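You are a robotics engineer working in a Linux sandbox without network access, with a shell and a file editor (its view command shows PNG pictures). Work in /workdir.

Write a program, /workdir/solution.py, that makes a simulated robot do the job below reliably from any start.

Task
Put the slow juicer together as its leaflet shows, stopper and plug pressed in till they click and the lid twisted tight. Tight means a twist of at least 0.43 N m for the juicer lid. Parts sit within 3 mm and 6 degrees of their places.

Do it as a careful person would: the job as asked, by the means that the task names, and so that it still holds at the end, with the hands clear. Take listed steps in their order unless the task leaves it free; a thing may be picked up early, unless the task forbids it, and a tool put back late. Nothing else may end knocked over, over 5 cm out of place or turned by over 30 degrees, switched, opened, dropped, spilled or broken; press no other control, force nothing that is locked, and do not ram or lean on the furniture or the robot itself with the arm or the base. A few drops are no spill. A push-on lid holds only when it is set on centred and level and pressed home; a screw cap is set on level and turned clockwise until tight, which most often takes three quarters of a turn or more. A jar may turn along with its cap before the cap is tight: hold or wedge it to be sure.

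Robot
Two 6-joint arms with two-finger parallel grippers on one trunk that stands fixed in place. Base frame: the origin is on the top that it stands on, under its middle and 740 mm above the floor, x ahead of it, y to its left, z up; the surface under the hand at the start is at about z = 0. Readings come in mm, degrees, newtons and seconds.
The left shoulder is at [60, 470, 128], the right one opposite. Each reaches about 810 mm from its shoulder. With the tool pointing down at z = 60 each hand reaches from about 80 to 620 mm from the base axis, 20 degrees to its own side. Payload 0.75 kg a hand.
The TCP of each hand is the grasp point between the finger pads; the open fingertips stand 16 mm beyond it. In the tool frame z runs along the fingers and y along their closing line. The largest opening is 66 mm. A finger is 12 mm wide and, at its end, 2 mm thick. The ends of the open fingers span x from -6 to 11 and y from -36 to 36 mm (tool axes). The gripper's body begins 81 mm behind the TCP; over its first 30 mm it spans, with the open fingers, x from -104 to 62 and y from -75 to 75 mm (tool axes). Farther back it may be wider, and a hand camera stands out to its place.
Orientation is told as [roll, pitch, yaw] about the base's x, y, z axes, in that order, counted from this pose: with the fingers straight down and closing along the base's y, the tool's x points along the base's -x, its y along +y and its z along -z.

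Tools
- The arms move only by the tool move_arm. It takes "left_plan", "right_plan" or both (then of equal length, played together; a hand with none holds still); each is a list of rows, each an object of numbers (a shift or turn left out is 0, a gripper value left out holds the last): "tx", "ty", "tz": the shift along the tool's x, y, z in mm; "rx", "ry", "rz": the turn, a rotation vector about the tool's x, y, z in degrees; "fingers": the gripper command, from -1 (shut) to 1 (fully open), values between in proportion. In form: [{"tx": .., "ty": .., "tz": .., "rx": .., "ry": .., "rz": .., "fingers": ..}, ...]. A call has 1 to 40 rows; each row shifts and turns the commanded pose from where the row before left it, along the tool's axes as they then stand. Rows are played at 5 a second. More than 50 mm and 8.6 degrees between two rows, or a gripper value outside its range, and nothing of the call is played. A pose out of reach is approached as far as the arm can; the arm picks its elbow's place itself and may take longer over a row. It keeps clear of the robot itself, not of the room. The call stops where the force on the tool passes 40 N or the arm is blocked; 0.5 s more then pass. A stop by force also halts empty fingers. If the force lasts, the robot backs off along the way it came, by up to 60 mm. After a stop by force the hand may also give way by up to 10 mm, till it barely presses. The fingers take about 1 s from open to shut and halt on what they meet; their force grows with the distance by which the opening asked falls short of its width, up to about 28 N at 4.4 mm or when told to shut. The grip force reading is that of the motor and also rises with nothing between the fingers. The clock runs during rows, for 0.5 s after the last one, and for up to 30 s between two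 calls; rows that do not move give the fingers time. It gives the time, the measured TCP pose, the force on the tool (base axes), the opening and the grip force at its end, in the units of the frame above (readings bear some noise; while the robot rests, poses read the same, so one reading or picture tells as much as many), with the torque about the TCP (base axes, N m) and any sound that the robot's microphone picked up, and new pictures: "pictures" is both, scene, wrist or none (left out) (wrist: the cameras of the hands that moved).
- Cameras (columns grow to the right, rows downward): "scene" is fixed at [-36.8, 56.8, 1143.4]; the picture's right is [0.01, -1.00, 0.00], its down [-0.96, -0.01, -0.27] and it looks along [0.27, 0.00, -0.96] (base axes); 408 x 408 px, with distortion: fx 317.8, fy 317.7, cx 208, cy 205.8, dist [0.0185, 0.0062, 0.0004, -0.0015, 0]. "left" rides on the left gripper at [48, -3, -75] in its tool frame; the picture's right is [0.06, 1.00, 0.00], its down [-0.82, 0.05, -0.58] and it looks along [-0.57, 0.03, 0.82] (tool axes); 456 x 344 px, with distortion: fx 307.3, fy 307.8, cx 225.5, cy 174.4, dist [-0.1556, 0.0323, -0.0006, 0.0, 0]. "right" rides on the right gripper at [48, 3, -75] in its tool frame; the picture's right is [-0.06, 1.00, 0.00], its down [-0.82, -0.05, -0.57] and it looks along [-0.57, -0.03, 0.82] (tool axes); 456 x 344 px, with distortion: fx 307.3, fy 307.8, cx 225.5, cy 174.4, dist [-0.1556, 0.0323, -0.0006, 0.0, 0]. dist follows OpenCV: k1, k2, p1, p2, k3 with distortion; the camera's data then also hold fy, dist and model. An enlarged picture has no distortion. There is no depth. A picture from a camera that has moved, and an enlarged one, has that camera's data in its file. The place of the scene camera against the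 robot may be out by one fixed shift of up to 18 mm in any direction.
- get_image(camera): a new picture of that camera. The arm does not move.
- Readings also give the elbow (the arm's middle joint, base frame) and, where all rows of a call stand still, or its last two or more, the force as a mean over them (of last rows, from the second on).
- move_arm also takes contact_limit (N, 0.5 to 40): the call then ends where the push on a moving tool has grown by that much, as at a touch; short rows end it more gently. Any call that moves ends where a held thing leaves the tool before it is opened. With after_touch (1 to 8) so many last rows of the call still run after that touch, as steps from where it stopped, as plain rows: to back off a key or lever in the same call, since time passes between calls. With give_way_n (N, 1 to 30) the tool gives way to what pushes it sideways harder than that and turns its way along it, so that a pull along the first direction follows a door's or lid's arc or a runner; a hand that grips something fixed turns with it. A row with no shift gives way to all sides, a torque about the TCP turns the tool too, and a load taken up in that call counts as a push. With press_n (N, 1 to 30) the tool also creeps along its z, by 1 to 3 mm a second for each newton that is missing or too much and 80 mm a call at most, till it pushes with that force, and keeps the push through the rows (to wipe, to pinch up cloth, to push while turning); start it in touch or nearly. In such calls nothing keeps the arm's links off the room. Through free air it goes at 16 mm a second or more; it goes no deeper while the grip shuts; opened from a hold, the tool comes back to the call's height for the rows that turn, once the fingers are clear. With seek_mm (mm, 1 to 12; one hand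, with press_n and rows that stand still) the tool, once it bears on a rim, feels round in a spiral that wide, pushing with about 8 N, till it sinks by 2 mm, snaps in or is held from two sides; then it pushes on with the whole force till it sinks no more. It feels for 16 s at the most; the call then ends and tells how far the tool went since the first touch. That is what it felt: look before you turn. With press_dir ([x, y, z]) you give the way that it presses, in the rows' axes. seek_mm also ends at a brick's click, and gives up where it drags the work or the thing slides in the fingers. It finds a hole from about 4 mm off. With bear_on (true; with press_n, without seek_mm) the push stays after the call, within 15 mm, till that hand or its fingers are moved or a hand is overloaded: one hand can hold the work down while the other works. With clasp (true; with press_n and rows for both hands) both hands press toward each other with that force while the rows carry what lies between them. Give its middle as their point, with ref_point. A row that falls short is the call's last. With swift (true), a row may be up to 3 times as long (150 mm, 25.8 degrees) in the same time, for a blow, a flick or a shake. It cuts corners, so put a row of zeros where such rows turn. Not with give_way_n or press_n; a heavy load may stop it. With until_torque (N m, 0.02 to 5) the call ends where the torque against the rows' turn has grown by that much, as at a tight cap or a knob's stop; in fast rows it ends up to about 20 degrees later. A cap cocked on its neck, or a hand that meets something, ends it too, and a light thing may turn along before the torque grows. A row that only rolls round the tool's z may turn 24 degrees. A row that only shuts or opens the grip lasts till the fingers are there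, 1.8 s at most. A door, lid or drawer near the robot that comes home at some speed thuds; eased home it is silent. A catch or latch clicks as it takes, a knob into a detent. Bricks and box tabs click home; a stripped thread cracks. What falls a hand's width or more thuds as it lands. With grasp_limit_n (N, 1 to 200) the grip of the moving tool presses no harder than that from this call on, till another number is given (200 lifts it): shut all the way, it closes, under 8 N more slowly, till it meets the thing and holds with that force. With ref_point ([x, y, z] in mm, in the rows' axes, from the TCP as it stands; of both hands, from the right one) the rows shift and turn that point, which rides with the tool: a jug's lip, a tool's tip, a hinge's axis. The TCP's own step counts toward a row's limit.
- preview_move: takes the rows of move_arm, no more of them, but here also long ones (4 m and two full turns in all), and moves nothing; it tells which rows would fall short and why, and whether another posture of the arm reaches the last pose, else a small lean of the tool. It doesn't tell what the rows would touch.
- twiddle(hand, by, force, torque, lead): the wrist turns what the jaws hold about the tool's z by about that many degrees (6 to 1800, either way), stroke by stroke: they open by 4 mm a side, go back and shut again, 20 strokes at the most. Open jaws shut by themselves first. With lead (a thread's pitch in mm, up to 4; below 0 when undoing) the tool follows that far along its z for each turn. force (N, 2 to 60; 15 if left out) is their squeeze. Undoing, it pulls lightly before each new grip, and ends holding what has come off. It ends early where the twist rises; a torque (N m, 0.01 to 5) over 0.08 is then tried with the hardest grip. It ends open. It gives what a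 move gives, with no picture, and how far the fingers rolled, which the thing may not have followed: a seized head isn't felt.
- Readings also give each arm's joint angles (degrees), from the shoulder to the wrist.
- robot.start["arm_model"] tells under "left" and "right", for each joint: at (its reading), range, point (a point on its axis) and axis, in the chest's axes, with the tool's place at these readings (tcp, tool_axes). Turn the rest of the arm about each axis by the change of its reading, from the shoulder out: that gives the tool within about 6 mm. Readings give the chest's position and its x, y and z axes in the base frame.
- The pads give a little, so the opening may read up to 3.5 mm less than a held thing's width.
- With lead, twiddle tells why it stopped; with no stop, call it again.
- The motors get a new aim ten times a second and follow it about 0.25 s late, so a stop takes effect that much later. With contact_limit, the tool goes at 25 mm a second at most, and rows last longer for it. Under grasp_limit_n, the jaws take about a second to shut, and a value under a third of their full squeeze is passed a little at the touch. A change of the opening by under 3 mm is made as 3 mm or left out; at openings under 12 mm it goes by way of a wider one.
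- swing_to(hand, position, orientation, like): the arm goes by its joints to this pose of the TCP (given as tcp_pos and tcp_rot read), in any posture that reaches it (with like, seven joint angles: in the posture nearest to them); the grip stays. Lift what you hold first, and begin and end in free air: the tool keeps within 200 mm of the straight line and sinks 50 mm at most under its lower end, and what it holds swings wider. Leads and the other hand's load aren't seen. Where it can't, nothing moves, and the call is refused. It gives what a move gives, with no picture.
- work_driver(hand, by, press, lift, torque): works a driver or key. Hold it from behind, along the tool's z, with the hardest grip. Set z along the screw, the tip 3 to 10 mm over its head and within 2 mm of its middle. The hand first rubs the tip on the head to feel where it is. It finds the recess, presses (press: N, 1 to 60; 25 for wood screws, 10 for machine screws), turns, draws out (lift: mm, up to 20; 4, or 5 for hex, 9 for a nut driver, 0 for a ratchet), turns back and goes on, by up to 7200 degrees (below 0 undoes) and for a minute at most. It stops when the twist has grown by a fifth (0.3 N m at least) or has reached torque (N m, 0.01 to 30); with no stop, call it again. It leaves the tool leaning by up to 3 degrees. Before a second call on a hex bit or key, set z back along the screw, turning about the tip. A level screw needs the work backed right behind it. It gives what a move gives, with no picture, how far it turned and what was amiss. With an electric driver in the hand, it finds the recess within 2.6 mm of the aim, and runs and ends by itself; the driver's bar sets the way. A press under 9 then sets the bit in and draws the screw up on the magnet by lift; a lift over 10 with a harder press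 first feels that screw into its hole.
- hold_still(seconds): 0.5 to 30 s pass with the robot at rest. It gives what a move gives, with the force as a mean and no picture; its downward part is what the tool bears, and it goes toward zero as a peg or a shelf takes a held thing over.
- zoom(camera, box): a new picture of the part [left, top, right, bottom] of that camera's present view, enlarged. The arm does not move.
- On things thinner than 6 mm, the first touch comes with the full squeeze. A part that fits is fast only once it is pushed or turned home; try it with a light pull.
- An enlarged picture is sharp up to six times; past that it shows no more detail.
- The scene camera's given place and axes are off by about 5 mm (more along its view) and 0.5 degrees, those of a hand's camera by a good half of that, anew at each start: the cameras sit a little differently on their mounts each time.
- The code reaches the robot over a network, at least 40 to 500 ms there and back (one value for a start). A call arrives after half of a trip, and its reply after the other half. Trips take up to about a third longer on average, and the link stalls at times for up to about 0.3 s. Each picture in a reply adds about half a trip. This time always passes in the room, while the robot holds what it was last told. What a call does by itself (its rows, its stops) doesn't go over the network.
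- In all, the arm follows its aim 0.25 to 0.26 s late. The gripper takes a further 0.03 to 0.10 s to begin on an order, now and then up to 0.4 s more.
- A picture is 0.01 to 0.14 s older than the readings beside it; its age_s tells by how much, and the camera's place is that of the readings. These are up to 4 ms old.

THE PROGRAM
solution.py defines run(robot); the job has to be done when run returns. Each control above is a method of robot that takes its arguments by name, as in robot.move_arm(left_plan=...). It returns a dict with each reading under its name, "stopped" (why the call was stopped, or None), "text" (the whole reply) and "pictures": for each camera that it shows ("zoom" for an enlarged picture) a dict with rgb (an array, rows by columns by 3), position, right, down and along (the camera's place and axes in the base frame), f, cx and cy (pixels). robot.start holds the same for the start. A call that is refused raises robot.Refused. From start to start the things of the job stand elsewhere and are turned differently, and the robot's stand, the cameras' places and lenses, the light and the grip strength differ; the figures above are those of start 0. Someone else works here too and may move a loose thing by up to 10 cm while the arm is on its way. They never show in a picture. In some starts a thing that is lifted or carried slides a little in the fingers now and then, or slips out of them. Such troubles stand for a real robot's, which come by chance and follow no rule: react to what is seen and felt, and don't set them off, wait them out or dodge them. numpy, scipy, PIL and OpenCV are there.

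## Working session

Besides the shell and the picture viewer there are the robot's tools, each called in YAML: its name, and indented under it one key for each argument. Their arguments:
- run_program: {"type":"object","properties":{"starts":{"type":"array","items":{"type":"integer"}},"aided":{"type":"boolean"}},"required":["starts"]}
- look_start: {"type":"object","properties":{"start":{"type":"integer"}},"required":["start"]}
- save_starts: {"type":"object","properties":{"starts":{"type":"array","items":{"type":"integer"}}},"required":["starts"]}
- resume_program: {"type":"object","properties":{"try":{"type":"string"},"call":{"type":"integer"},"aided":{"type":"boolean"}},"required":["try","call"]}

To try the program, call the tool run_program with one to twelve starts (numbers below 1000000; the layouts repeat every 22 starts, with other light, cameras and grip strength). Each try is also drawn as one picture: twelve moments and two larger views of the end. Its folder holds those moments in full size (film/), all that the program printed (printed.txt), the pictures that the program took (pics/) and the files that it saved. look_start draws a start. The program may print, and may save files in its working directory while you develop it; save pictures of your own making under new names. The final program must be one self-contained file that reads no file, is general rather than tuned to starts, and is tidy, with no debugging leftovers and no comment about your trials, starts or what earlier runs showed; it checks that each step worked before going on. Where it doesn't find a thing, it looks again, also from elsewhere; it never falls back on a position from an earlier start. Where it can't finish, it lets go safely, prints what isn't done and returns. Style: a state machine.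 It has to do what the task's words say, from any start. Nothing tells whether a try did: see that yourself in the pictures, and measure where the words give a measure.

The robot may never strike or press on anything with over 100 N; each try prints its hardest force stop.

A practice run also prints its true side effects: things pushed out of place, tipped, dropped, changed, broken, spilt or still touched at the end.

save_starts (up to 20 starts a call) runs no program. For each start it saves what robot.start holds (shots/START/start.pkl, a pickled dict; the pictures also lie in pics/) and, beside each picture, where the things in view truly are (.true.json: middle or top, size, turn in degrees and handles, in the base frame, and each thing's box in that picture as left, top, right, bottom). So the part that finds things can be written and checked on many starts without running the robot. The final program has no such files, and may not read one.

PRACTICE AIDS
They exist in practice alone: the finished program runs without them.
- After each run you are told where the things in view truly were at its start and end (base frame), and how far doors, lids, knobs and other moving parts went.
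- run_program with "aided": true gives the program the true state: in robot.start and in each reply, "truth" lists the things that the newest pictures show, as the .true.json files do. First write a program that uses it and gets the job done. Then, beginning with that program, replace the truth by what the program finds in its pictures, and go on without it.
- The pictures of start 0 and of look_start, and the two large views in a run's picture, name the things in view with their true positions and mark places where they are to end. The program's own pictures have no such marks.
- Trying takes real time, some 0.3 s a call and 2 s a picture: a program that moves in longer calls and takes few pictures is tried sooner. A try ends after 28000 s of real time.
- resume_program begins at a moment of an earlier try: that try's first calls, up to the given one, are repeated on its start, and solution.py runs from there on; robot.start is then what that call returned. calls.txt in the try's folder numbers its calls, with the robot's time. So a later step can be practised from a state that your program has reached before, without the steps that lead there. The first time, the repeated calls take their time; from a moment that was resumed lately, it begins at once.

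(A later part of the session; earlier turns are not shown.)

```bash
cd /workdir; cat src/h_job.py
```

```text
# ---------------------------------------------------------------- the job

CALIBRATION_VIEWS = ((0, 0, 0, 260), (70, 15, 0, 250), (-70, 15, 0, 250), (150, 35, 0, 240), (0, 10, 25, 220),
                     (0, 10, -25, 220), (-150, 45, 10, 240), (100, 30, -20, 200), (-100, 30, 20, 200), (0, -12, 0, 190))
PARKING = (60, 85, 20)          # how far out the idle arms are swung, in the order in which it is tried
TIGHT, TIGHTEST = 0.52, 0.66    # N m on the lid as the wrist reads it, friction allowed for: enough, and the aim
PATIENCE = 9                    # troubles with one part before the job is given up
HOPS = [(radius * math.cos(2.4 * k), radius * math.sin(2.4 * k), (0, 2, -2, 3.5, -3.5)[k % 5])
        for k, radius in enumerate(0.75 * np.sqrt(np.arange(12)))]


class Job:
    """The state machine. Each state is a method that returns the next one; Trouble leads to recover."""

    def __init__(self, robot):
        self.robot = robot
        self.arms = [Arm(robot, "right"), Arm(robot, "left")]
        self.room = Room()
        self.scene_error = np.eye(4)
        self.backdrop = None    # a picture of the scene with the parts left out
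        self.calibrated = False
        self.move = None
        self.troubles = 0
        self.fastened = set()

    def run(self):
        state = self.survey
        while state:
            try:
                state = state()
            except (Trouble, self.robot.Refused) as trouble:
                print(f"{state.__name__}: {trouble}")
                self.troubles += 1
                state = self.recover if self.troubles < PATIENCE else self.give_up if self.troubles < PATIENCE + 3 else None
        for part in PARTS:
            if part.name not in self.room.seated:
                print(f"Not done: the {part.name} is not in its place.")

    @property
    def next_part(self):
        return next((part for part in PARTS if part.name not in self.room.seated), None)

    @property
    def missing(self):
        return [part.name for part in PARTS if part.name not in self.room.poses]

    # ---- ways

    def travel(self, arm, pose, opening=None):
        """Takes the hand, with what it holds, through free air to a pose."""
        goal = arm.reach(pose, -2)
        if goal is None:
            raise Trouble(f"the {arm.side} arm does not reach there")
        arm.synchronise()
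        points = hand_points(max(arm.opening, opening or 0))
        if self.move and self.move.holding and self.move.arm is arm:
            points = np.r_[points, apply(inverse(self.move.grasp), self.move.part.shape.points[::5])]
        arm.trim = np.zeros(6)
        arm.follow(self.room.route(arm, goal, points), opening)

    def park(self, but=None, swing=PARKING[0]):
        """Swings the arms out to the sides, where they hide nothing and are out of each other's way."""
        for arm in self.arms:
            pose = arm.shoulder @ spin(2, swing * arm.outward) @ shift(400, 0, 192) @ TOOL_DOWN
            if arm is not but and norm(arm.miss(pose, FINGERTIPS)) > 40:
                self.travel(arm, pose)

    def back_off(self, arm, opening):
        """Stops pushing, opens the fingers and draws them away."""
        arm.synchronise()
        here = arm.tool()
        arm.grip(opening)
        arm.slide(here @ shift(0, 0, -25), 5)
        arm.slide(here @ BACK, 10)

    def over_shaft(self, height):
        """The right arm takes over, upright over the shaft; returns its pose with the fingertips at this height."""
        arm = self.move.arm = self.arms[0]
        self.park(but=arm)
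        base = self.room.poses["base"][:3, 3]
        return standing(*base + UP * (height + FINGERTIPS[2]), bearing(base - arm.shoulder[:3, 3])) @ TOOL_DOWN

    # ---- looks

    def view(self, arms, point, turn, pitch, roll, distance):
        """Takes a hand's camera to about this view of a point; returns its arm, or None if none gets there."""
        arms = sorted(arms, key=lambda arm: norm(point - arm.shoulder[:3, 3]))
        for more, arm in itertools.product((0, 10, 20, 30), arms):
            pose = viewpoint(arm, point, turn, pitch + more, roll, distance)
            joints = arm.reach(pose, 3)
            if joints is not None and self.room.clearance(arm, [joints], hand_points(66)) > 35:
                self.park(but=arm)
                self.travel(arm, pose, 66)
                return arm
        return None

    def locate(self, picture, name, guess, spread):
        """The part's pose near the guess in a picture, or None if its edges and colour don't show there."""
        shape = SHAPES[name]
        found = fit([picture], shape, guess, spread, shift(*guess[:3, 3]), self.room.blockers(name))
        faint = not shape.clear and Finder(picture, self.room).colour(name, found.pose) < 0.12
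        enough = 0.6 if faint else 0.36 if shape.clear or tilt(guess) > 45 else 0.52
        return found.pose if found.support > enough else None

    def check_hold(self):
        """Finds how the part really sits in the fingers."""
        move, arm, part = self.move, self.move.arm, self.move.part
        picture, tool = arm.look(), arm.tool()
        enough = 0.42 if part.shape.clear else 0.55
        for spread in ((1, 1, 2, 2.5, 2.5, 3.5), (5, 2, 6, 7, 12, 8), (5, 2, 6, 7, 30, 8)):
            squashes = [tool @ np.diag([1, share, 1, 1]) @ inverse(move.grasp) for share in part.squashes]
            found, guess = max(((fit([picture], part.shape, guess, spread, tool @ shift(0, 0, 12)), guess)
                                for guess in squashes), key=lambda pair: pair[0].merit)
            if found.support > enough or arm.empty:
                break
        if found.support >= (enough if arm.empty else enough - 0.1):
            move.grasp = move.grasp @ inverse(tool) @ guess @ np.linalg.inv(found.pose) @ tool
        elif move.to_seat or arm.empty:
            raise Trouble(f"the {part.name} doesn't show in the fingers")
        return picture

    def off_seat(self, part):
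        """How far the part is beside and above its seat, and how much it is tilted."""
        off = inverse(self.room.seat(part)) @ self.room.poses[part.name]
        return norm(off[:2, 3]), off[2, 3], tilt(off)

    # ---- states: finding

    def survey(self):
        """The scene camera finds the base and the loose parts; where one is missing, the arms step aside."""
        room = self.room
        for swing in np.roll(PARKING, -self.troubles):
            self.park(swing=swing)
            shot = overhead(self.robot)
            picture = Picture(shot, self.scene_error @ camera_pose(shot))
            picture.hidden[shot["rgb"].max(2) == 0] = 1
            for corners in bodies(self.arms[0]) + bodies(self.arms[1]):
                picture.hide(corners)
            finder = Finder(picture, room, self.backdrop)
            if "base" not in room.poses and not self.find_base(finder):
                continue
            picture.hide(apply(room.leaflet, SHEET))
            self.follow_base(picture)
            for name, pose in list(room.poses.items()):
                if name not in ("base", *room.seated) and finder.in_view(name, pose):
                    score, room.poses[name] = finder.confirm(name, pose)
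                    if score < Finder.SURE:
                        del room.poses[name]
            finder.find(self.missing, table_points(*TABLE, 4), toppled=self.calibrated)
            if self.calibrated and not self.missing and not self.backdrop:
                self.backdrop = picture
                for shape, pose in room.blockers():
                    picture.hide(apply(pose, shape.points))
            if all(map(self.near_juicer, self.missing)):
                break
        if "base" not in room.poses:
            raise Trouble("the scene camera doesn't find the base")
        return self.choose if self.calibrated else self.calibrate

    def near_juicer(self, name):
        """Whether a part was last seen so near the juicer that this, not an arm, may hide it."""
        room = self.room
        return name in room.last_seen and norm((room.last_seen[name] - room.poses["base"][:3, 3])[:2]) < 180

    def find_base(self, finder):
        """Finds the base, whose size also tells the scene camera's height, and the leaflet behind it."""
        score, pose = finder.candidates("base", [np.eye(4)], table_points((150, -350), (600, 250), 4))[0]
        if score < 0.55:
            return False
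        pose = pose @ spin(2, 180 * (pose[1, 0] > 0))
        pose = fit([finder.picture], SHAPES["base"], pose, (5, 5, 12, 0, 0, 1)).pose
        self.scene_error = shift(0, 0, -pose[2, 3])
        finder.picture.pose = self.scene_error @ finder.picture.pose
        self.room.poses["base"] = self.scene_error @ pose
        leaflet = finder.leaflet()
        if leaflet is not None:
            self.room.leaflet = leaflet
        return True

    def follow_base(self, picture):
        """If the base has been moved, notes where it and the parts on it are now."""
        room, base = self.room, self.room.poses["base"]
        found = fit([picture], SHAPES["base"], base, (40, 40, 0, 0, 0, 6), blockers=room.blockers("base"))
        way = unscrew(inverse(base) @ found.pose)
        if found.support > 0.55 and (norm(way[:2]) > 2 or abs(way[5]) > 1.2):
            print("survey: the base has been moved")
            room.shift(found.pose @ inverse(base), ("base", *room.seated))
            self.calibrated = self.move is not None

    def calibrate(self):
        """Each hand's camera sees the base from several sides, which tells the errors of its arm."""
        room, base_shape = self.room, SHAPES["base"]
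        for arm, spread in zip(self.arms, ((15, 15, 1), (0.1, 0.1, 0.02))):
            start, sightings = room.poses["base"], []
            for view in CALIBRATION_VIEWS:
                base = room.poses["base"]
                if not self.view([arm], apply(base, (0, 0, 90)), *view):
                    continue
                picture, blockers = arm.look(), room.blockers("base")
                doubt = np.array([18, 18, 8, 2.5, 2.5, 3]) * (1 if len(sightings) < 3 else 0.4)
                found = fit([picture], base_shape, base, doubt, base @ shift(0, 0, 100), blockers, 5)
                found = fit([picture], base_shape, found.pose, (3, 3, 3, 1, 1, 1), blockers=blockers)
                if found.support > 0.55:
                    sightings.append(sighting(arm.joints, picture, found))
                    change = adjust(arm, start, spread, sightings) @ inverse(base)
                    room.shift(change, list(room.poses))
                    room.leaflet, self.scene_error = change @ room.leaflet, change @ self.scene_error
            if len(sightings) < 5:
                raise Trouble(f"the {arm.side} hand's camera doesn't find the base")
        self.calibrated = True
        return self.survey

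    def search(self):
        """The hands' cameras look for a part that the scene camera doesn't find: at its seat, then all round."""
        room, part = self.room, self.next_part
        seat, base = room.seat(part), room.poses["base"]
        for turn in (0, 90):
            arm = self.view(self.arms, seat[:3, 3] + part.shape.height / 2 * UP, turn, 0, 0, 210)
            picture = arm and arm.look()
            for height in (0, part.drop + part.entry / 2, part.drop + part.entry) if arm else ():
                pose = self.locate(picture, part.name, shift(0, 0, height) @ seat, (6, 6, 7, 9, 9, 3))
                if pose is not None:
                    room.poses[part.name] = pose
                    return self.choose
        for x, y in ((0, 0), (-150, -130), (150, -130), (-150, 130), (150, 130), (330, 0), (-330, 0), (330, 200)):
            arm = self.view(self.arms, apply(base, (x, y, 0)), 0, 0, 0, 400)
            if arm:
                Finder(arm.look(), room).find([part.name], room.resting_spots(), toppled=True)
            if part.name in room.poses:
                return self.choose
        raise Trouble(f"the {part.name} is nowhere to be seen")

    def inspect(self):
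        """A hand's camera looks from three sides at a part that has strayed, to see how it rests."""
        room, part, finders = self.room, self.next_part, []
        middle = apply(room.poses[part.name], (0, 0, part.shape.height / 2))
        for turn in (-110, 0, 110, 55, -55, 165):
            arm = len(finders) < 3 and self.view(self.arms, middle, turn, 0, 0, 230)
            if arm:
                finders.append(Finder(arm.look(), room))
        room.strayed.discard(part.name)
        if not finders:
            return self.choose
        room.lose(part.name)
        spots = room.resting_spots()
        score, pose = best_rest(finders, part.name, spots[norm((spots - middle)[:, :2]) < 50])
        if score < Finder.SURE + 0.18 - 0.08 * len(finders):
            raise Trouble(f"the {part.name} is not where it seemed to be")
        room.in_vain.pop()
        room.poses[part.name], room.last_seen[part.name] = pose, pose[:3, 3]
        return self.choose

    # ---- states: carrying

    def choose(self):
        part = self.next_part
        if part is None:
            self.park()
            return None
        if part.name not in self.room.poses:
            return self.search
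        if part.name in self.room.strayed:
            return self.inspect
        move = plan(self.room, self.arms, part)
        if move is None:
            self.room.lose(part.name)
            raise Trouble(f"no arm can take the {part.name}")
        self.move = move
        move.touch_up = part.name in STANDING_FREE and "drum" in self.room.seated and self.off_seat(part)[0] < 10
        return self.approach

    def approach(self):
        """Takes the hand near the part and has a close look at it."""
        move, arm, part = self.move, self.move.arm, self.move.part
        self.park(but=arm)
        self.travel(arm, move.source @ move.grasp @ BACK, part.opening)
        move.source = self.room.poses[part.name] = self.look_at_source()
        return self.judge() or self.grasp

    def look_at_source(self):
        """Where the hand's camera now sees the part that is to be taken."""
        move, part = self.move, self.move.part
        toppled = tilt(move.source) > 45
        on_table = move.source[2, 3] < 5 and not toppled
        spread = (7, 7, 1.5, 0.5, 0.5, 3 * part.shape.keyed) if on_table else (3, 3, 2, 3, 3, 2 + 6 * toppled)
        pose = self.locate(move.arm.look(), part.name, move.source, spread)
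        if pose is None:
            self.room.lose(part.name)
            raise Trouble(f"the {part.name} is not where it was")
        self.room.last_seen[part.name] = pose[:3, 3]
        return levelled(pose) if on_table else pose

    def grasp(self):
        move, arm, part = self.move, self.move.arm, self.move.part
        pose = move.source @ move.grasp
        clear = apply(move.source, part.shape.points)[:, 2].max() - apply(pose, FINGERTIPS)[2] + 5
        before = pose
        if part.offset and tilt(move.source) > 45:
            before = shift(*move.source[:3, 2] * (part.shape.height - part.tips + 6)) @ pose
        arm.slide(shift(0, 0, clear + 14) @ before)
        arm.line_up(before, FINGERTIPS, clear, 1.5)
        if norm((self.look_at_source() - move.source)[:2, 3]) > 4:
            raise Trouble(f"the {part.name} has moved")
        if arm.sink(before, FINGERTIPS, 5) > 4:
            raise Trouble(f"the fingers meet something above the {part.name}")
        if before is not pose:
            arm.correct(pose)
        arm.settle(pose, FINGERTIPS, 1.2)
        in_cup = part.name == "sieve" and move.source[2, 3] > 50     # squashed foam would push the cup aside
        arm.grip(0, 5 if in_cup else part.squeeze)
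        move.grasp, move.holding = inverse(move.source) @ arm.tool(), True
        del self.room.poses[part.name]
        arm.rise(10 if move.touch_up else 30)
        if in_cup:
            arm.grip(0)
        return self.carry

    def carry(self):
        move, arm, part = self.move, self.move.arm, self.move.part
        self.check_hold()
        if not move.touch_up:
            cost, move.target = best_turn(self.room, arm, part, move.target, move.grasp, move.entry + 22)
            if cost == np.inf:
                return self.put_aside
            if move.to_seat and part.name in BUNGS:
                self.find_socket()
            else:
                self.travel(arm, move.tool(move.entry + 22))
                self.check_hold()
        arm.sounds = ""
        return self.lower

    def find_socket(self):
        """The drum has some play on the base, so the camera looks past the held bung to see where its socket is."""
        room, move, arm, part = self.room, self.move, self.move.arm, self.move.part
        pose = move.tool()
        pose[:3, 3] = apply(room.poses["drum"], (part.x, 0, Drum.SOCKET)) - pose[:3, :3] @ (10, 0, 76)
        self.travel(arm, pose)
        picture = self.check_hold()
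        picture.hide(apply(room.poses["drum"] @ shift(-1.1 * part.x), box_points((-38, -25, 0), (38, 25, 45))))
        found = fit([picture], SHAPES["spouts"], room.poses["drum"], (1.2, 1.2, 0.2, 0.1, 0.1, 1.2),
                    blockers=room.blockers("drum") + [(part.shape, arm.tool() @ inverse(move.grasp))])
        if found.support > 0.4 and found.seen > 0.15:
            room.poses["drum"] = found.pose
        move.target[:2, 3] = room.seat(part)[:2, 3]
        arm.slide(move.tool(move.entry + 38))
        arm.slide(move.tool(move.entry + 18))

    def lower(self):
        """Lowers the part gently; where it comes to rest on an edge, lifts it and tries a little to the side."""
        move, arm, part = self.move, self.move.arm, self.move.part
        height = move.entry
        for x, y, turn in HOPS[:None if move.to_seat and not move.touch_up else 1]:
            place = shift(x, y) @ move.target @ spin(2, turn * part.shape.keyed)
            on_shaft = part.name == "auger" and move.to_seat
            height = arm.come_down(place @ move.grasp, move.foot, height + 3, 0.4, near=18 if on_shaft else 3)
            if on_shaft and 3 < height < 18:
                height = self.turn_in()
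            if height < (6 if part.name in PUSH_FITS else 3) or not move.to_seat or move.touch_up:
                return self.release
            arm.rise(16)
            self.check_hold()
        move.setbacks += 1
        raise Trouble(f"the {part.name} stays {height:.0f} mm above its place")

    def turn_in(self):
        """Turns the auger to and fro under a light push till its socket takes the six-sided shaft."""
        move, arm = self.move, self.move.arm
        start = move.height()
        for turn in [0] + [6] * 6 + [-6] * 12:
            move.target = move.target @ spin(2, turn)
            arm.bear_down(move.tool(), move.foot, 6)
            if move.height() < start - 4:
                arm.bear_down(move.tool(), move.foot, 0)
                return arm.sink(move.tool(), move.foot, near=3)
        return move.height()

    def release(self):
        """Lets go; a push fit is first pushed as far as the grip bears."""
        move, arm, part = self.move, self.move.arm, self.move.part
        if move.to_seat and part.name in BUNGS:
            self.press_till(self.clicked, (10, 14))
        if move.to_seat and part.name == "seal":
            arm.grip(0)
            self.press_till(lambda: move.height() < -6, (10, 13))
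        if part.name == "sieve":
            arm.grip(0, 5)      # the foam has to be round again before it fits the cup
            with contextlib.suppress(Trouble):
                arm.sink(move.tool((2.5 - part.drop) * move.to_seat), move.foot, 2.5, near=5)
        move.holding, self.room.last_seen[part.name] = False, move.target[:3, 3]
        self.room.poses[part.name] = shift(0, 0, -part.drop * move.to_seat) @ move.target
        self.back_off(arm, part.opening)
        if part.name in BUNGS and self.clicked():
            self.fastened.add(part.name)
        return self.verify if move.to_seat else self.choose

    def put_aside(self):
        """Sets a part that doesn't get to its target down on another spot of the table, or where it was."""
        move, arm, part = self.move, self.move.arm, self.move.part
        spots = [spot for spot in free_spots(self.room, part, move.source[:3, 3]) if norm((spot - move.target)[:2, 3]) > 90]
        turns = (best_turn(self.room, arm, part, spot, move.grasp, 45, 15) for spot in spots)
        move.target, move.to_seat = next((pose for cost, pose in turns if cost < 15), move.source), False
        self.travel(arm, move.tool(45))
        arm.come_down(move.tool(), move.foot, 27, 2.0)
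        move.holding, self.room.last_seen[part.name] = False, move.target[:3, 3]
        self.back_off(arm, part.opening)
        raise Trouble(f"the {part.name} has to be taken anew")

    # ---- states: fastening

    def clicked(self):
        return "snap" in self.move.arm.sounds

    def press_till(self, home, forces):
        """Presses harder and harder till a test says that the part is home; returns the test's last word."""
        for force in forces:
            if home():
                break
            self.move.arm.press(force)
        return home()

    def click(self):
        """Presses a bung that hasn't clicked yet home with the shut fingertips."""
        arm, part = self.move.arm, self.move.part
        pose = arm.tool()
        corner = FINGERTIPS + (np.clip(-60 * pose[2, 0], -5, 5), 0, 0)
        top = np.r_[self.room.poses[part.name][:2, 3], self.room.seat(part)[2, 3] + part.shape.height]
        pose = shift(*top - apply(pose, corner) - 2 * UP) @ pose
        arm.slide(shift(0, 0, 26) @ pose, opening=0)
        arm.come_down(pose, corner, 11, 0.8)
        self.press_till(self.clicked, (10, 14, 18, 22, 26, 30, 30))
        self.back_off(arm, 0)
        if not self.clicked():
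            raise Trouble(f"the {part.name} doesn't click")
        self.fastened.add(part.name)
        return self.verify

    def push_seal(self):
        """The fingertips straddle the shaft, one over the seal's higher side, and push the seal down to the floor."""
        part, seal = self.move.part, self.room.poses["seal"]
        pose = self.over_shaft(part.z + part.shape.height - 2)
        turn = (bearing(seal[:, 2]) - bearing(pose[:, 1]) + 90) % 180 - 90
        pose = pose @ spin(2, -turn * (tilt(seal) > 2.5)) @ shift(-FINGERTIPS[0])
        arm, forces = self.move.arm, (12, 16, 20, 23, 26, 28, 30, 30, 30, 30)
        self.travel(arm, shift(0, 0, 45) @ pose, 18.5)
        arm.come_down(shift(0, 0, 16) @ pose, FINGERTIPS, 11, 0.5)
        self.press_till(lambda: arm.miss(pose, FINGERTIPS)[2] > -18, forces)
        arm.synchronise()
        arm.grip(15)
        arm.settle(pose, FINGERTIPS)
        arm.sink(pose, FINGERTIPS)
        home = self.press_till(lambda: arm.miss(pose, FINGERTIPS)[2] > -4.5, forces)
        arm.press(25)
        self.back_off(arm, 30)
        if not home:
            raise Trouble("the seal doesn't go down the shaft")
        self.room.poses["seal"] = self.room.seat(part)
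        self.fastened.add("seal")
        return self.verify

    def tighten(self):
        """Takes the lid by its chute and turns it clockwise, stroke by stroke, till the wrist reads that it is tight."""
        pose = self.over_shaft(self.move.part.z + 52)
        arm, axis, most = self.move.arm, (0, 0, FINGERTIPS[2]), 0.0
        beside_chute = pose @ shift(55, 0, -55)
        self.travel(arm, beside_chute, 66)
        arm.slide(shift(0, 0, 16) @ pose, 8)
        arm.come_down(pose, axis, 5, 1.0)
        straight = arm.aim[5]
        for stroke in range(5):
            arm.roll(-150 - arm.aim[5])
            arm.settle(pose, axis)
            arm.grip(0)
            turned, slipped, torque, peak = 0, 0, 0.0, 0.0
            while peak < TIGHTEST and slipped < 4 and turned < 290:
                step = 3 if max(most, peak) > 0.25 else 12
                turned, torque = turned + step, arm.roll(step)
                slipped, peak = (slipped + 1) * (peak > max(torque, 0.25)), max(peak, torque)
            most = max(most, peak)
            arm.roll(-2 * torque)
            arm.grip(66)
            if most >= max(TIGHT, TIGHTEST - 0.05 * stroke):
                break
        arm.roll(straight - arm.aim[5])
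        arm.slide(beside_chute, 8)
        if most < TIGHT:
            raise Trouble(f"the lid takes only {most:.2f} N m")
        self.fastened.add("lid")
        return self.verify

    # ---- states: checking

    def judge(self):
        """The state that follows for a part seen at its seat; None if it has to be taken and put in anew."""
        part = self.move.part
        beside, above, slant = self.off_seat(part)
        fasten = {"stopper": self.click, "plug": self.click, "lid": self.tighten}.get(part.name)
        if part.name == "seal" and beside < 4 and above < part.drop + 7 and slant < 40:
            level = slant < 4.5 + self.troubles
            return self.accept if part.name in self.fastened and above < 4 and level else self.push_seal
        if part.name in self.fastened:
            return self.accept if beside < 5 and abs(above) < 5 else None
        if fasten:
            return fasten if beside < 3.5 and -4 < above < part.drop + 5 and slant < 8 - 4 * (part.name == "lid") else None
        play = 3.5 if part.name not in STANDING_FREE else 2.8 if self.move.touch_up else 2.4 if part.name == "sieve" else 1.7
        play += 0.3 * self.troubles
        return self.accept if beside < play and abs(above) < 4.5 and slant < 4 else None

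    def verify(self):
        """Looks at the part that the hand has just let go."""
        room, part = self.room, self.move.part
        loose = part.drop if part.name == "seal" and part.name not in self.fastened else 0
        guess = shift(0, 0, loose / 2) @ room.poses.pop(part.name)
        slant = 5 if part.name == "seal" else 2
        spread = (2, 2, 2.5 + loose / 3, slant, slant, 1.5 * part.shape.keyed)
        pose = self.locate(self.move.arm.look(), part.name, guess, spread)
        if pose is None:
            raise Trouble(f"the {part.name} doesn't show in its place")
        room.poses[part.name] = pose
        state = self.judge()
        if state:
            self.troubles += part.name in self.fastened and state != self.accept
            return state
        self.fastened.discard(part.name)
        complaint = "the {} is {:.1f} mm beside and {:.1f} mm above its place, tilted by {:.0f} degrees"
        if self.troubles:
            raise Trouble(complaint.format(part.name, *self.off_seat(part)))
        print("verify:", complaint.format(part.name, *self.off_seat(part)))
        self.troubles += 1
        return self.choose

    def accept(self):
        """Counts the part as seated. The sieve is light, so it is looked at again after the presses beside it."""
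        room, part = self.room, self.move.part
        seat = room.seat(part)
        if part.name in STANDING_FREE:
            seat[:2, 3] = (seat + room.poses[part.name])[:2, 3] / 2
        room.poses[part.name] = seat
        room.seated.add(part.name)
        room.seated -= {"plug": {"sieve"}, "pusher": {"sieve", "pulp cup"}}.get(part.name, set())
        self.troubles = 0
        return self.choose

    # ---- states: when something has gone wrong

    def recover(self):
        """Goes on with a part that is still in the fingers; else clears the hand and looks at everything again."""
        move = self.move
        for arm in self.arms:
            arm.synchronise()
        if move and move.holding and not move.arm.empty:
            move.setbacks += 1
            if not move.touch_up:
                over_seat = norm(move.arm.miss(move.tool(), move.foot)[:2]) < 15
                move.arm.rise(float(np.clip((move.entry + 22 - move.height()) * over_seat, 10, 90)))
                return self.carry if move.to_seat and move.setbacks < 3 else self.put_aside
            return self.release
        if move and move.holding:
            self.room.last_seen[move.part.name], move.holding = apply(move.arm.tool(), move.foot), False
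        if move:
            if self.room.clearance(move.arm, [move.arm.joints], hand_points(66)) < 25 or move.arm.opening < 10:
                move.arm.grip(max(move.part.opening, move.arm.opening))
                move.arm.rise(40)
        return self.survey

    def give_up(self):
        """Sets down what is held and clears the hands."""
        for arm in self.arms:
            arm.synchronise()
        if self.move and self.move.holding and not self.move.arm.empty:
            return self.put_aside
        self.park()
        return None


def run(robot):
    Job(robot).run()
```

```bash
cd /workdir; cat src/d_arm.py src/e_room.py
```

```text
# ---------------------------------------------------------------- arms

class Trouble(Exception):
    """A step did not work; the state machine decides what follows."""


JOINT_AXES = (2, 1, 1, 2, 1, 2)
LINKS = (shift(), shift(), shift(60, 0, 300), shift(0, 0, 300), shift(), shift())
HAND = 199.7
LOWEST = np.array([-170, -98, 21, -100, 14, -168.0])
HIGHEST = np.array([170, 65, 168, 100, 122, 168.0])
STIFFNESS = np.radians([43, 265, 227, 10.4, 37, 10.4]) * 1000    # N mm per degree
FINGERTIPS = np.array([2.5, 0.0, 16.0])
ROW_KEYS = ("tx", "ty", "tz", "rx", "ry", "rz")


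def chain(joints):
    """The frames of the six joints and of the tool, from the shoulder."""
    frames = [np.eye(4)]
    for link, axis, angle in zip(LINKS, JOINT_AXES, joints):
        frames.append(frames[-1] @ link @ spin(axis, angle))
    return frames[1:] + [frames[-1] @ shift(0, 0, HAND)]


def solve(pose):
    """The elbow-up joint angles for a tool pose from the shoulder; a pose too far away stretches the arm."""
    x, y, z = pose[:3, 3] - HAND * pose[:3, 2]
    reach, upper = math.hypot(x, y), math.hypot(60, 300)
    span = max(math.hypot(reach, z), 10.0)
    fold = math.acos(min(1.0, (upper ** 2 + span ** 2 - 300 ** 2) / (2 * upper * span)))
    rise = math.atan2(reach, z) - fold
    forearm = math.degrees(math.atan2(reach - upper * math.sin(rise), z - upper * math.cos(rise)))
    waist, shoulder = bearing((x, y)), math.degrees(rise - math.atan2(60, 300))
    wrist = (spin(2, waist) @ spin(1, forearm)).T @ pose
    return np.array([waist, shoulder, forearm - shoulder, bearing(wrist[:2, 2]), tilt(wrist),
                     bearing((-wrist[2, 0], wrist[2, 1]))])


class Arm:
    """One arm: its calibrated kinematics, and moves that allow for the sag and friction of its joints."""

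    def __init__(self, robot, side):
        self.robot, self.side = robot, side
        self.outward = 1 if side == "left" else -1
        self.shoulder = shift(60, 470 * self.outward, 128)
        self.sounds = ""
        self.calibrate(np.zeros(18))
        self.note(robot.start)
        self.mount = inverse(self.reading) @ camera_pose(robot.start["pictures"][side])
        self.lose_track()

    def calibrate(self, errors):
        """Takes the errors of the six joints, of the arm's stand and of the camera's mount."""
        self.errors = np.array(errors)
        self.stand = self.shoulder @ screw(errors[6:12])
        self.mount_error = screw(errors[12:])

    def note(self, reply):
        turn = Rotation.from_euler("xyz", reply[f"{self.side}_tcp_rot"], degrees=True).as_rotvec(degrees=True)
        self.reading = screw(np.r_[reply[f"{self.side}_tcp_pos"], turn]) @ TOOL_DOWN
        self.joints = solve(inverse(self.shoulder) @ self.reading)
        self.opening = reply[f"{self.side}_opening"]
        self.sounds += str(reply.get("heard") or "")
        self.reply = reply

    @property
    def empty(self):
        return self.opening < 0.8

    def frames(self, joints):
        return [self.stand @ frame for frame in chain(joints + self.errors[:6])]

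    def tool(self, joints=None):
        return self.stand @ chain((self.joints if joints is None else joints) + self.errors[:6])[-1]

    def camera(self, joints=None):
        return self.tool(joints) @ self.mount @ self.mount_error

    def reach(self, pose, spare=0.0):
        """The joint readings at which the tool truly has this pose, or None."""
        joints = solve(inverse(self.stand) @ pose) - self.errors[:6]
        return joints if ((joints > LOWEST + spare) & (joints < HIGHEST - spare)).all() else None

    def look(self):
        shot = self.robot.get_image(camera=self.side)["pictures"][self.side]
        return Picture(shot, self.camera(), [(Fingers(self.opening), self.tool())])

    @staticmethod
    def trailing(joints):
        """How far each joint rests from its command through weight, and through friction against its motion."""
        reach = norm(chain(joints)[3][:2, 3])
        return (np.array([0, 0.65 - 0.0036 * reach, -0.1, 0, 0, 0]),
                np.array([0.13, 0.45 + 0.0014 * reach, 0.45, 0.1, 0.2, 0.1]))

    def order(self, joints):
        """The pose to command so that the joints come to rest at these readings."""
        sag, friction = self.trailing(joints)
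        return self.shoulder @ chain(joints + sag + friction * self.slack + self.trim)[-1]

    def pushing(self, point):
        """The force with which the shoulder, beyond its friction, pushes down at a point that rides with the tool."""
        lead = self.aim + self.trim - self.joints + self.trailing(self.aim)[1] * (self.slack - 1)
        return lead[1] * STIFFNESS[1] / norm((apply(self.tool(), point) - self.stand[:3, 3])[:2])

    def lose_track(self):
        self.aim, self.slack, self.trim = self.joints, np.zeros(6), np.zeros(6)
        self.command, self.exact = self.reading, False

    def synchronise(self):
        """Makes the commanded pose known again, if a call has changed it by itself."""
        if self.exact:
            return
        self.lose_track()
        pose = self.order(self.aim)
        turn = Rotation.from_matrix((pose @ TOOL_DOWN)[:3, :3]).as_euler("xyz", degrees=True)
        with contextlib.suppress(self.robot.Refused):
            self.note(self.robot.swing_to(hand=self.side, position=pose[:3, 3].tolist(), orientation=turn.tolist(),
                                          like=list(self.reply[f"{self.side}_joint angles"])))
            self.command, self.exact = pose, True

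    def play(self, rows, **options):
        for first in range(0, len(rows), 40):
            self.note(self.robot.move_arm(**{f"{self.side}_plan": rows[first:first + 40]}, **options))
            astray = first + 40 >= len(rows) and self.exact and norm((self.reading - self.command)[:3, 3]) > 45
            if self.reply["stopped"] or "short by" in self.reply["text"] or astray:
                self.lose_track()
                raise Trouble(f"the {self.side} arm {self.reply['stopped'] or 'falls short'}")

    def rows(self, path, stride=48.0):
        """One row or more for each of these joint readings."""
        rows = []
        for joints in path:
            self.slack = np.clip(self.slack + (joints - self.aim) / (0.06, 0.5, 0.2, 0.2, 0.2, 0.2), -1, 1)
            self.aim, first, last = joints, self.command, self.order(joints)
            step = unscrew(inverse(first) @ last)
            count = 1 + int(max(norm(step[:3]) / stride, norm(step[3:]) / 8.3))
            for k in range(count):
                pose = between(first, last, (k + 1) / count)
                rows.append(dict(zip(ROW_KEYS, unscrew(inverse(self.command) @ pose).tolist())))
                self.command = pose
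        return rows

    def follow(self, path, opening=None):
        rows = self.rows(path) + [{}]
        if opening is not None:
            rows[0]["fingers"] = opening / 33 - 1
        self.play(rows)

    def slide(self, pose, step=12.0, opening=None):
        """Moves straight to a pose, in rows of so many mm."""
        if self.reach(pose, -4) is None:
            raise Trouble(f"the {self.side} arm does not reach there")
        first = self.tool(self.aim)
        way = unscrew(inverse(first) @ pose)
        count = 1 + int(max(norm(way[:3]), 4 * norm(way[3:])) / step)
        self.follow([solve(inverse(self.stand) @ between(first, pose, (k + 1) / count)) - self.errors[:6]
                     for k in range(count)], opening)

    def correct(self, pose):
        """Slides to a pose from where the tool really is, so that the joints' trailing so far is made up for."""
        self.trim += self.aim - self.joints
        self.aim = self.joints
        self.slide(pose, 4)

    def miss(self, pose, point):
        """The way from a point that rides with the tool to its place at this pose."""
        return apply(pose, point) - apply(self.tool(), point)

    def nudge(self, point, miss):
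        """Adds a small level correction by the waist and wrist, whose friction is least."""
        share = np.array([1, 0, 0, 0.5, 1, 0])
        rates = np.array([self.miss(self.tool(self.joints + step), point) for step in np.diag(share)])[:, :2]
        step = 0.8 * share * (rates @ np.linalg.solve(rates.T @ rates + 0.3 * np.eye(2), miss[:2]))
        self.slack = np.clip(self.slack + step / (0.08, 1, 1, 0.3, 0.3, 1), -1, 1)
        self.trim += step

    def settle(self, pose, point, tolerance=0.5):
        """Brings a point that rides with the tool straight over or under its place at this pose."""
        for _ in range(7):
            if norm(self.miss(pose, point)[:2]) < tolerance:
                break
            self.nudge(point, self.miss(pose, point))
            self.follow([self.aim])

    def sink(self, pose, point, stride=3.5, near=0.0):
        """Lowers the tool to a pose in short steps and returns the height left.

        It ends early where the tool bears on something, or merely stalls if it is that near.
        """
        steered, stalled = np.zeros(2), 0.0
        for _ in range(40):
            miss = self.miss(pose, point)
            if miss[2] > -0.7:
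                break
            wanted = steered + miss[:2]
            wanted *= 5 / max(5.0, norm(wanted))
            self.nudge(point, wanted - steered)
            steered, step = wanted, min(stride, max(1.5, 0.3 - miss[2]))
            self.slide(shift(0, 0, (apply(self.tool(self.aim), point) - apply(pose, point))[2] - step) @ pose, 2.5)
            stalled = stalled + step if self.miss(pose, point)[2] - miss[2] < 0.4 * step else 0.0
            if self.pushing(point) > 6 and stalled or stalled > (4 if -miss[2] < near else 10):
                break
        return -self.miss(pose, point)[2]

    def line_up(self, pose, point, clear, tolerance):
        """Comes from at least 11 mm higher to a clear height straight above a pose."""
        self.correct(shift(0, 0, clear + 7) @ pose)
        self.sink(shift(0, 0, clear) @ pose, point)
        self.settle(pose, point, tolerance)

    def come_down(self, pose, point, clear, tolerance, near=0.0):
        self.line_up(pose, point, clear, tolerance)
        return self.sink(pose, point, near=near)

    def rise(self, height):
        self.aim, self.trim = self.joints, np.zeros(6)
        self.slide(shift(0, 0, height) @ self.tool(), 5)

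    def bear_down(self, pose, point, force):
        """Holds the tool over a pose at its present height, and pushes straight down at a point that rides with it."""
        pose = shift(0, 0, -self.miss(pose, point)[2]) @ pose
        aim = self.reach(pose, -4)
        if aim is None:
            raise Trouble(f"the {self.side} arm does not reach there")
        self.trim = np.array([frame[:3, axis] @ np.cross(apply(pose, point) - frame[:3, 3], -force * UP)
                              for frame, axis in zip(self.frames(aim), JOINT_AXES)]) / STIFFNESS
        self.aim, self.slack = aim, np.clip(self.trim / 0.2, -1, 1)
        self.play(self.rows([aim], 5) + [{}, {}])

    def press(self, force):
        """Lets the arm's own control push straight down with this force for a while."""
        down = self.tool()[:3, :3].T @ -UP
        self.note(self.robot.move_arm(**{f"{self.side}_plan": [{}] * 12}, press_n=force, press_dir=down.tolist()))
        self.lose_track()

    def roll(self, angle):
        """Turns the last joint; returns the torque against a clockwise turn, seen from above."""
        count = 1 + int(abs(angle) / 8)
        self.follow([self.aim + (0, 0, 0, 0, 0, angle * (k + 1) / count) for k in range(count)])
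        return self.reply[f"{self.side}_wrist_torque"][2]

    def grip(self, opening, force=200):
        """Sets the fingers to an opening, or shuts them with a limited force."""
        self.play([{"fingers": opening / 33 - 1}] + [{}] * 4, grasp_limit_n=force)

# ---------------------------------------------------------------- room

def box_points(low, high, spacing=20):
    axes = [np.linspace(a, b, 2 + int((b - a) / spacing)) for a, b in zip(low, high)]
    return np.stack(np.meshgrid(*axes), -1).reshape(-1, 3)


def table_points(low, high, step):
    return np.array([(x, y, 0.0) for x in np.arange(low[0], high[0], step) for y in np.arange(low[1], high[1], step)])


HAND_BODY = np.concatenate([box_points((-36, -83, -106), (36, 83, -66), 25), box_points((42, -26, -98), (70, 26, -66)),
                            box_points((-110, -28, -141), (-40, 28, -79), 25)])
FINGER = np.array([(2.5 + side * (6 + 0.3 * depth), thick, 16 - depth) for side in (-1, 0, 1) for depth, thick in
                   ((0, 2), (8, 5), (16, 8), (24, 13), (31, 17), (43, 22), (56, 26), (70, 26))])
SHEET = np.array([(x, y, z) for x, z in ((-97, 0), (40, 270), (100, 0)) for y in (-205, 205)], float)


def hand_points(opening):
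    finger = FINGER + (0, opening / 2, 0)
    return np.concatenate([finger, finger * (1, -1, 1), HAND_BODY])


def bodies(arm):
    """The corners of an arm's stand, links and hand."""
    _, shoulder, elbow, wrist, _, _, tool = arm.frames(arm.joints)
    joints = [frame[:3, 3] for frame in (shoulder, elbow, wrist, tool @ shift(0, 0, -100))]
    cube = box_points((-35,) * 3, (35,) * 3, 100)
    stand = np.r_[box_points((-220, -55, -128), (55, 55, -60), 300), cube, circle(100, -116)[0]]
    return [np.r_[a + cube, b + cube] for a, b in zip(joints, joints[1:])] + [
        apply(arm.stand, stand), apply(tool, hand_points(arm.opening))]


class Room:
    """What stands where, and how near the arms come to it."""

    def __init__(self):
        self.poses, self.seated = {}, set()
        self.leaflet = shift(2000)
        self.last_seen, self.in_vain, self.strayed = {}, [], set()

    def lose(self, name):
        """Notes that a part isn't where it was thought to be."""
        self.in_vain.append((name, self.poses.pop(name)[:3, 3]))

    def doubt(self, name, places):
        """How much speaks against a part having got to these places."""
        doubt = np.clip((norm(places - self.last_seen.get(name, places)) - 110) / 1000, 0, 0.25)
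        return doubt + sum(0.1 * (norm(places - place) < 30) for other, place in self.in_vain if other == name)

    def seat(self, part):
        return self.poses[part.parent] @ shift(part.x, 0, part.z)

    def shift(self, change, names):
        self.poses.update({name: change @ self.poses[name] for name in names})

    def resting_spots(self):
        """Where a part that has fallen may lie: on the table, and on the level faces of the juicer."""
        spots, square = [table_points(*TABLE, 4)], table_points((-180, -72), (180, 72), 3)
        radius = norm(square)
        faces = [(Base.TRAY, radius > 67), (Base.DECK + Drum.FLOOR * ("drum" in self.seated), radius < 54)]
        spots += [apply(self.poses["base"], square[inside] + height * UP) for height, inside in faces]
        return np.concatenate(spots)

    def blockers(self, but=None):
        return [(SHAPES[name], pose) for name, pose in self.poses.items() if name != but]

    def gaps(self, points, but=None, table=True, fixtures=True):
        """How far each point is from the leaflet, the table, the robot's stands, what lies beyond them, and the parts."""
        sheet = apply(inverse(self.leaflet), points)
        gaps = np.maximum(box_gap(sheet, (-97, -205, 0), (100, 205, 270)),
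                          0.44 * (sheet[:, 2] - 12) - 0.9 * (sheet[:, 0] + 97))
        if table:
            gaps = np.minimum(gaps, points[:, 2] + 6)
        if fixtures:
            stands = np.c_[points[:, 0] - 60, np.abs(points[:, 1]) - 470, points[:, 2]]
            gaps = np.minimum.reduce([
                gaps, cylinder_gap(points, 47, 0, 85), box_gap(points, (-300, -32, 0), (22, 32, 900)),
                cylinder_gap(stands, 100, 0, 15), cylinder_gap(stands, 68, 0, 150),
                box_gap(points, (150, 440, 0), (900, 1200, 40)), box_gap(points, (0, -1200, 0), (900, -600, 60)),
                box_gap(points, (350, -1200, 0), (900, -720, 270))])
        for name, pose in self.poses.items():
            shape = SHAPES[name]
            near = norm(points - pose[:3, 3]) < shape.bound + shape.height / 2 + 70
            if name != but and near.any():
                gaps[near] = np.minimum(gaps[near], shape.gap(apply(inverse(pose), points[near]), name in self.seated))
        return gaps

    def clearance(self, arm, path, points, but=None):
        """The least gap along a path of joint readings, of the arm's links and of points that ride with the tool."""
        spots, radii = [], []
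        for joints in path:
            _, _, elbow, wrist, _, _, tool = arm.frames(joints)
            spots += [apply(tool, points), np.linspace(elbow[:3, 3], wrist[:3, 3], 7),
                      apply(tool, [(0, 0, -130), (0, 0, -165)])]
            radii += [np.zeros(len(points)), np.full(9, 42.0)]
        return float((self.gaps(np.concatenate(spots), but) - np.concatenate(radii)).min())

    def route(self, arm, goal, points):
        """Up, over and down to the goal's joint readings, no higher and no more roundabout than it takes."""
        pairs = sorted(itertools.product(self.risers(arm, arm.aim, points), self.risers(arm, goal, points)),
                       key=lambda pair: len(pair[0][0]) + len(pair[1][0]))
        random = np.random.default_rng(len(self.seated))
        ways = [(pair, np.zeros(6)) for pair in pairs]
        ways += [(pairs[random.integers(len(pairs))], random.normal(size=6) * (0, 10, 15, 15, 15, 50))
                 for _ in range(200)]
        best, best_score = None, -np.inf
        for ((up, up_gap), (down, down_gap)), detour in ways:
            if best_score >= (14 if detour.any() else 28):
                break
            count = 2 + int(max(norm(arm.tool(up[-1])[:3, 3] - arm.tool(down[-1])[:3, 3]) / 24,
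                                (np.abs(up[-1] - down[-1]) + 2 * np.abs(detour)).max() / 5))
            shares = np.linspace(0, 1, count + 1)
            shares = (shares + shares ** 2 * (3 - 2 * shares))[:, None] / 2
            over = list(np.clip(up[-1] + (down[-1] - up[-1]) * shares + detour * np.sin(np.pi * shares),
                                np.minimum(LOWEST, np.minimum(up[-1], down[-1])), HIGHEST + 2))
            if min(up_gap, down_gap) > best_score + 1:
                score = min(self.clearance(arm, over, points), up_gap, down_gap, 28.0)
                if score > best_score + 1 or score == 28:
                    best, best_score = up[1:] + over + down[::-1][1:], score
        if best_score < 5:
            raise Trouble(f"the {arm.side} arm has no free way")
        return best

    def risers(self, arm, joints, points):
        """Ways up from these joint readings, of growing height, each with its clearance."""
        pose, path, ways, gap = arm.tool(joints), [joints], [], np.inf
        spare = max(0.0, 28 - self.clearance(arm, path, points))
        for rise in range(0, 280, 20):
            if rise:
                higher = arm.reach(shift(0, 0, 20) @ pose)
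                stretched = higher is None or higher[2] < min(32, path[-1][2])
                path = path + [path[-1] - (0, 2.5, 0, 0, 0, 0) if stretched else higher]
                pose = arm.tool(path[-1])
                gap = min(gap, self.clearance(arm, path[-1:], points) + spare)
            if rise in (0, 40, 80, 140, 200, 260):
                ways.append((path, gap))
        return ways
```

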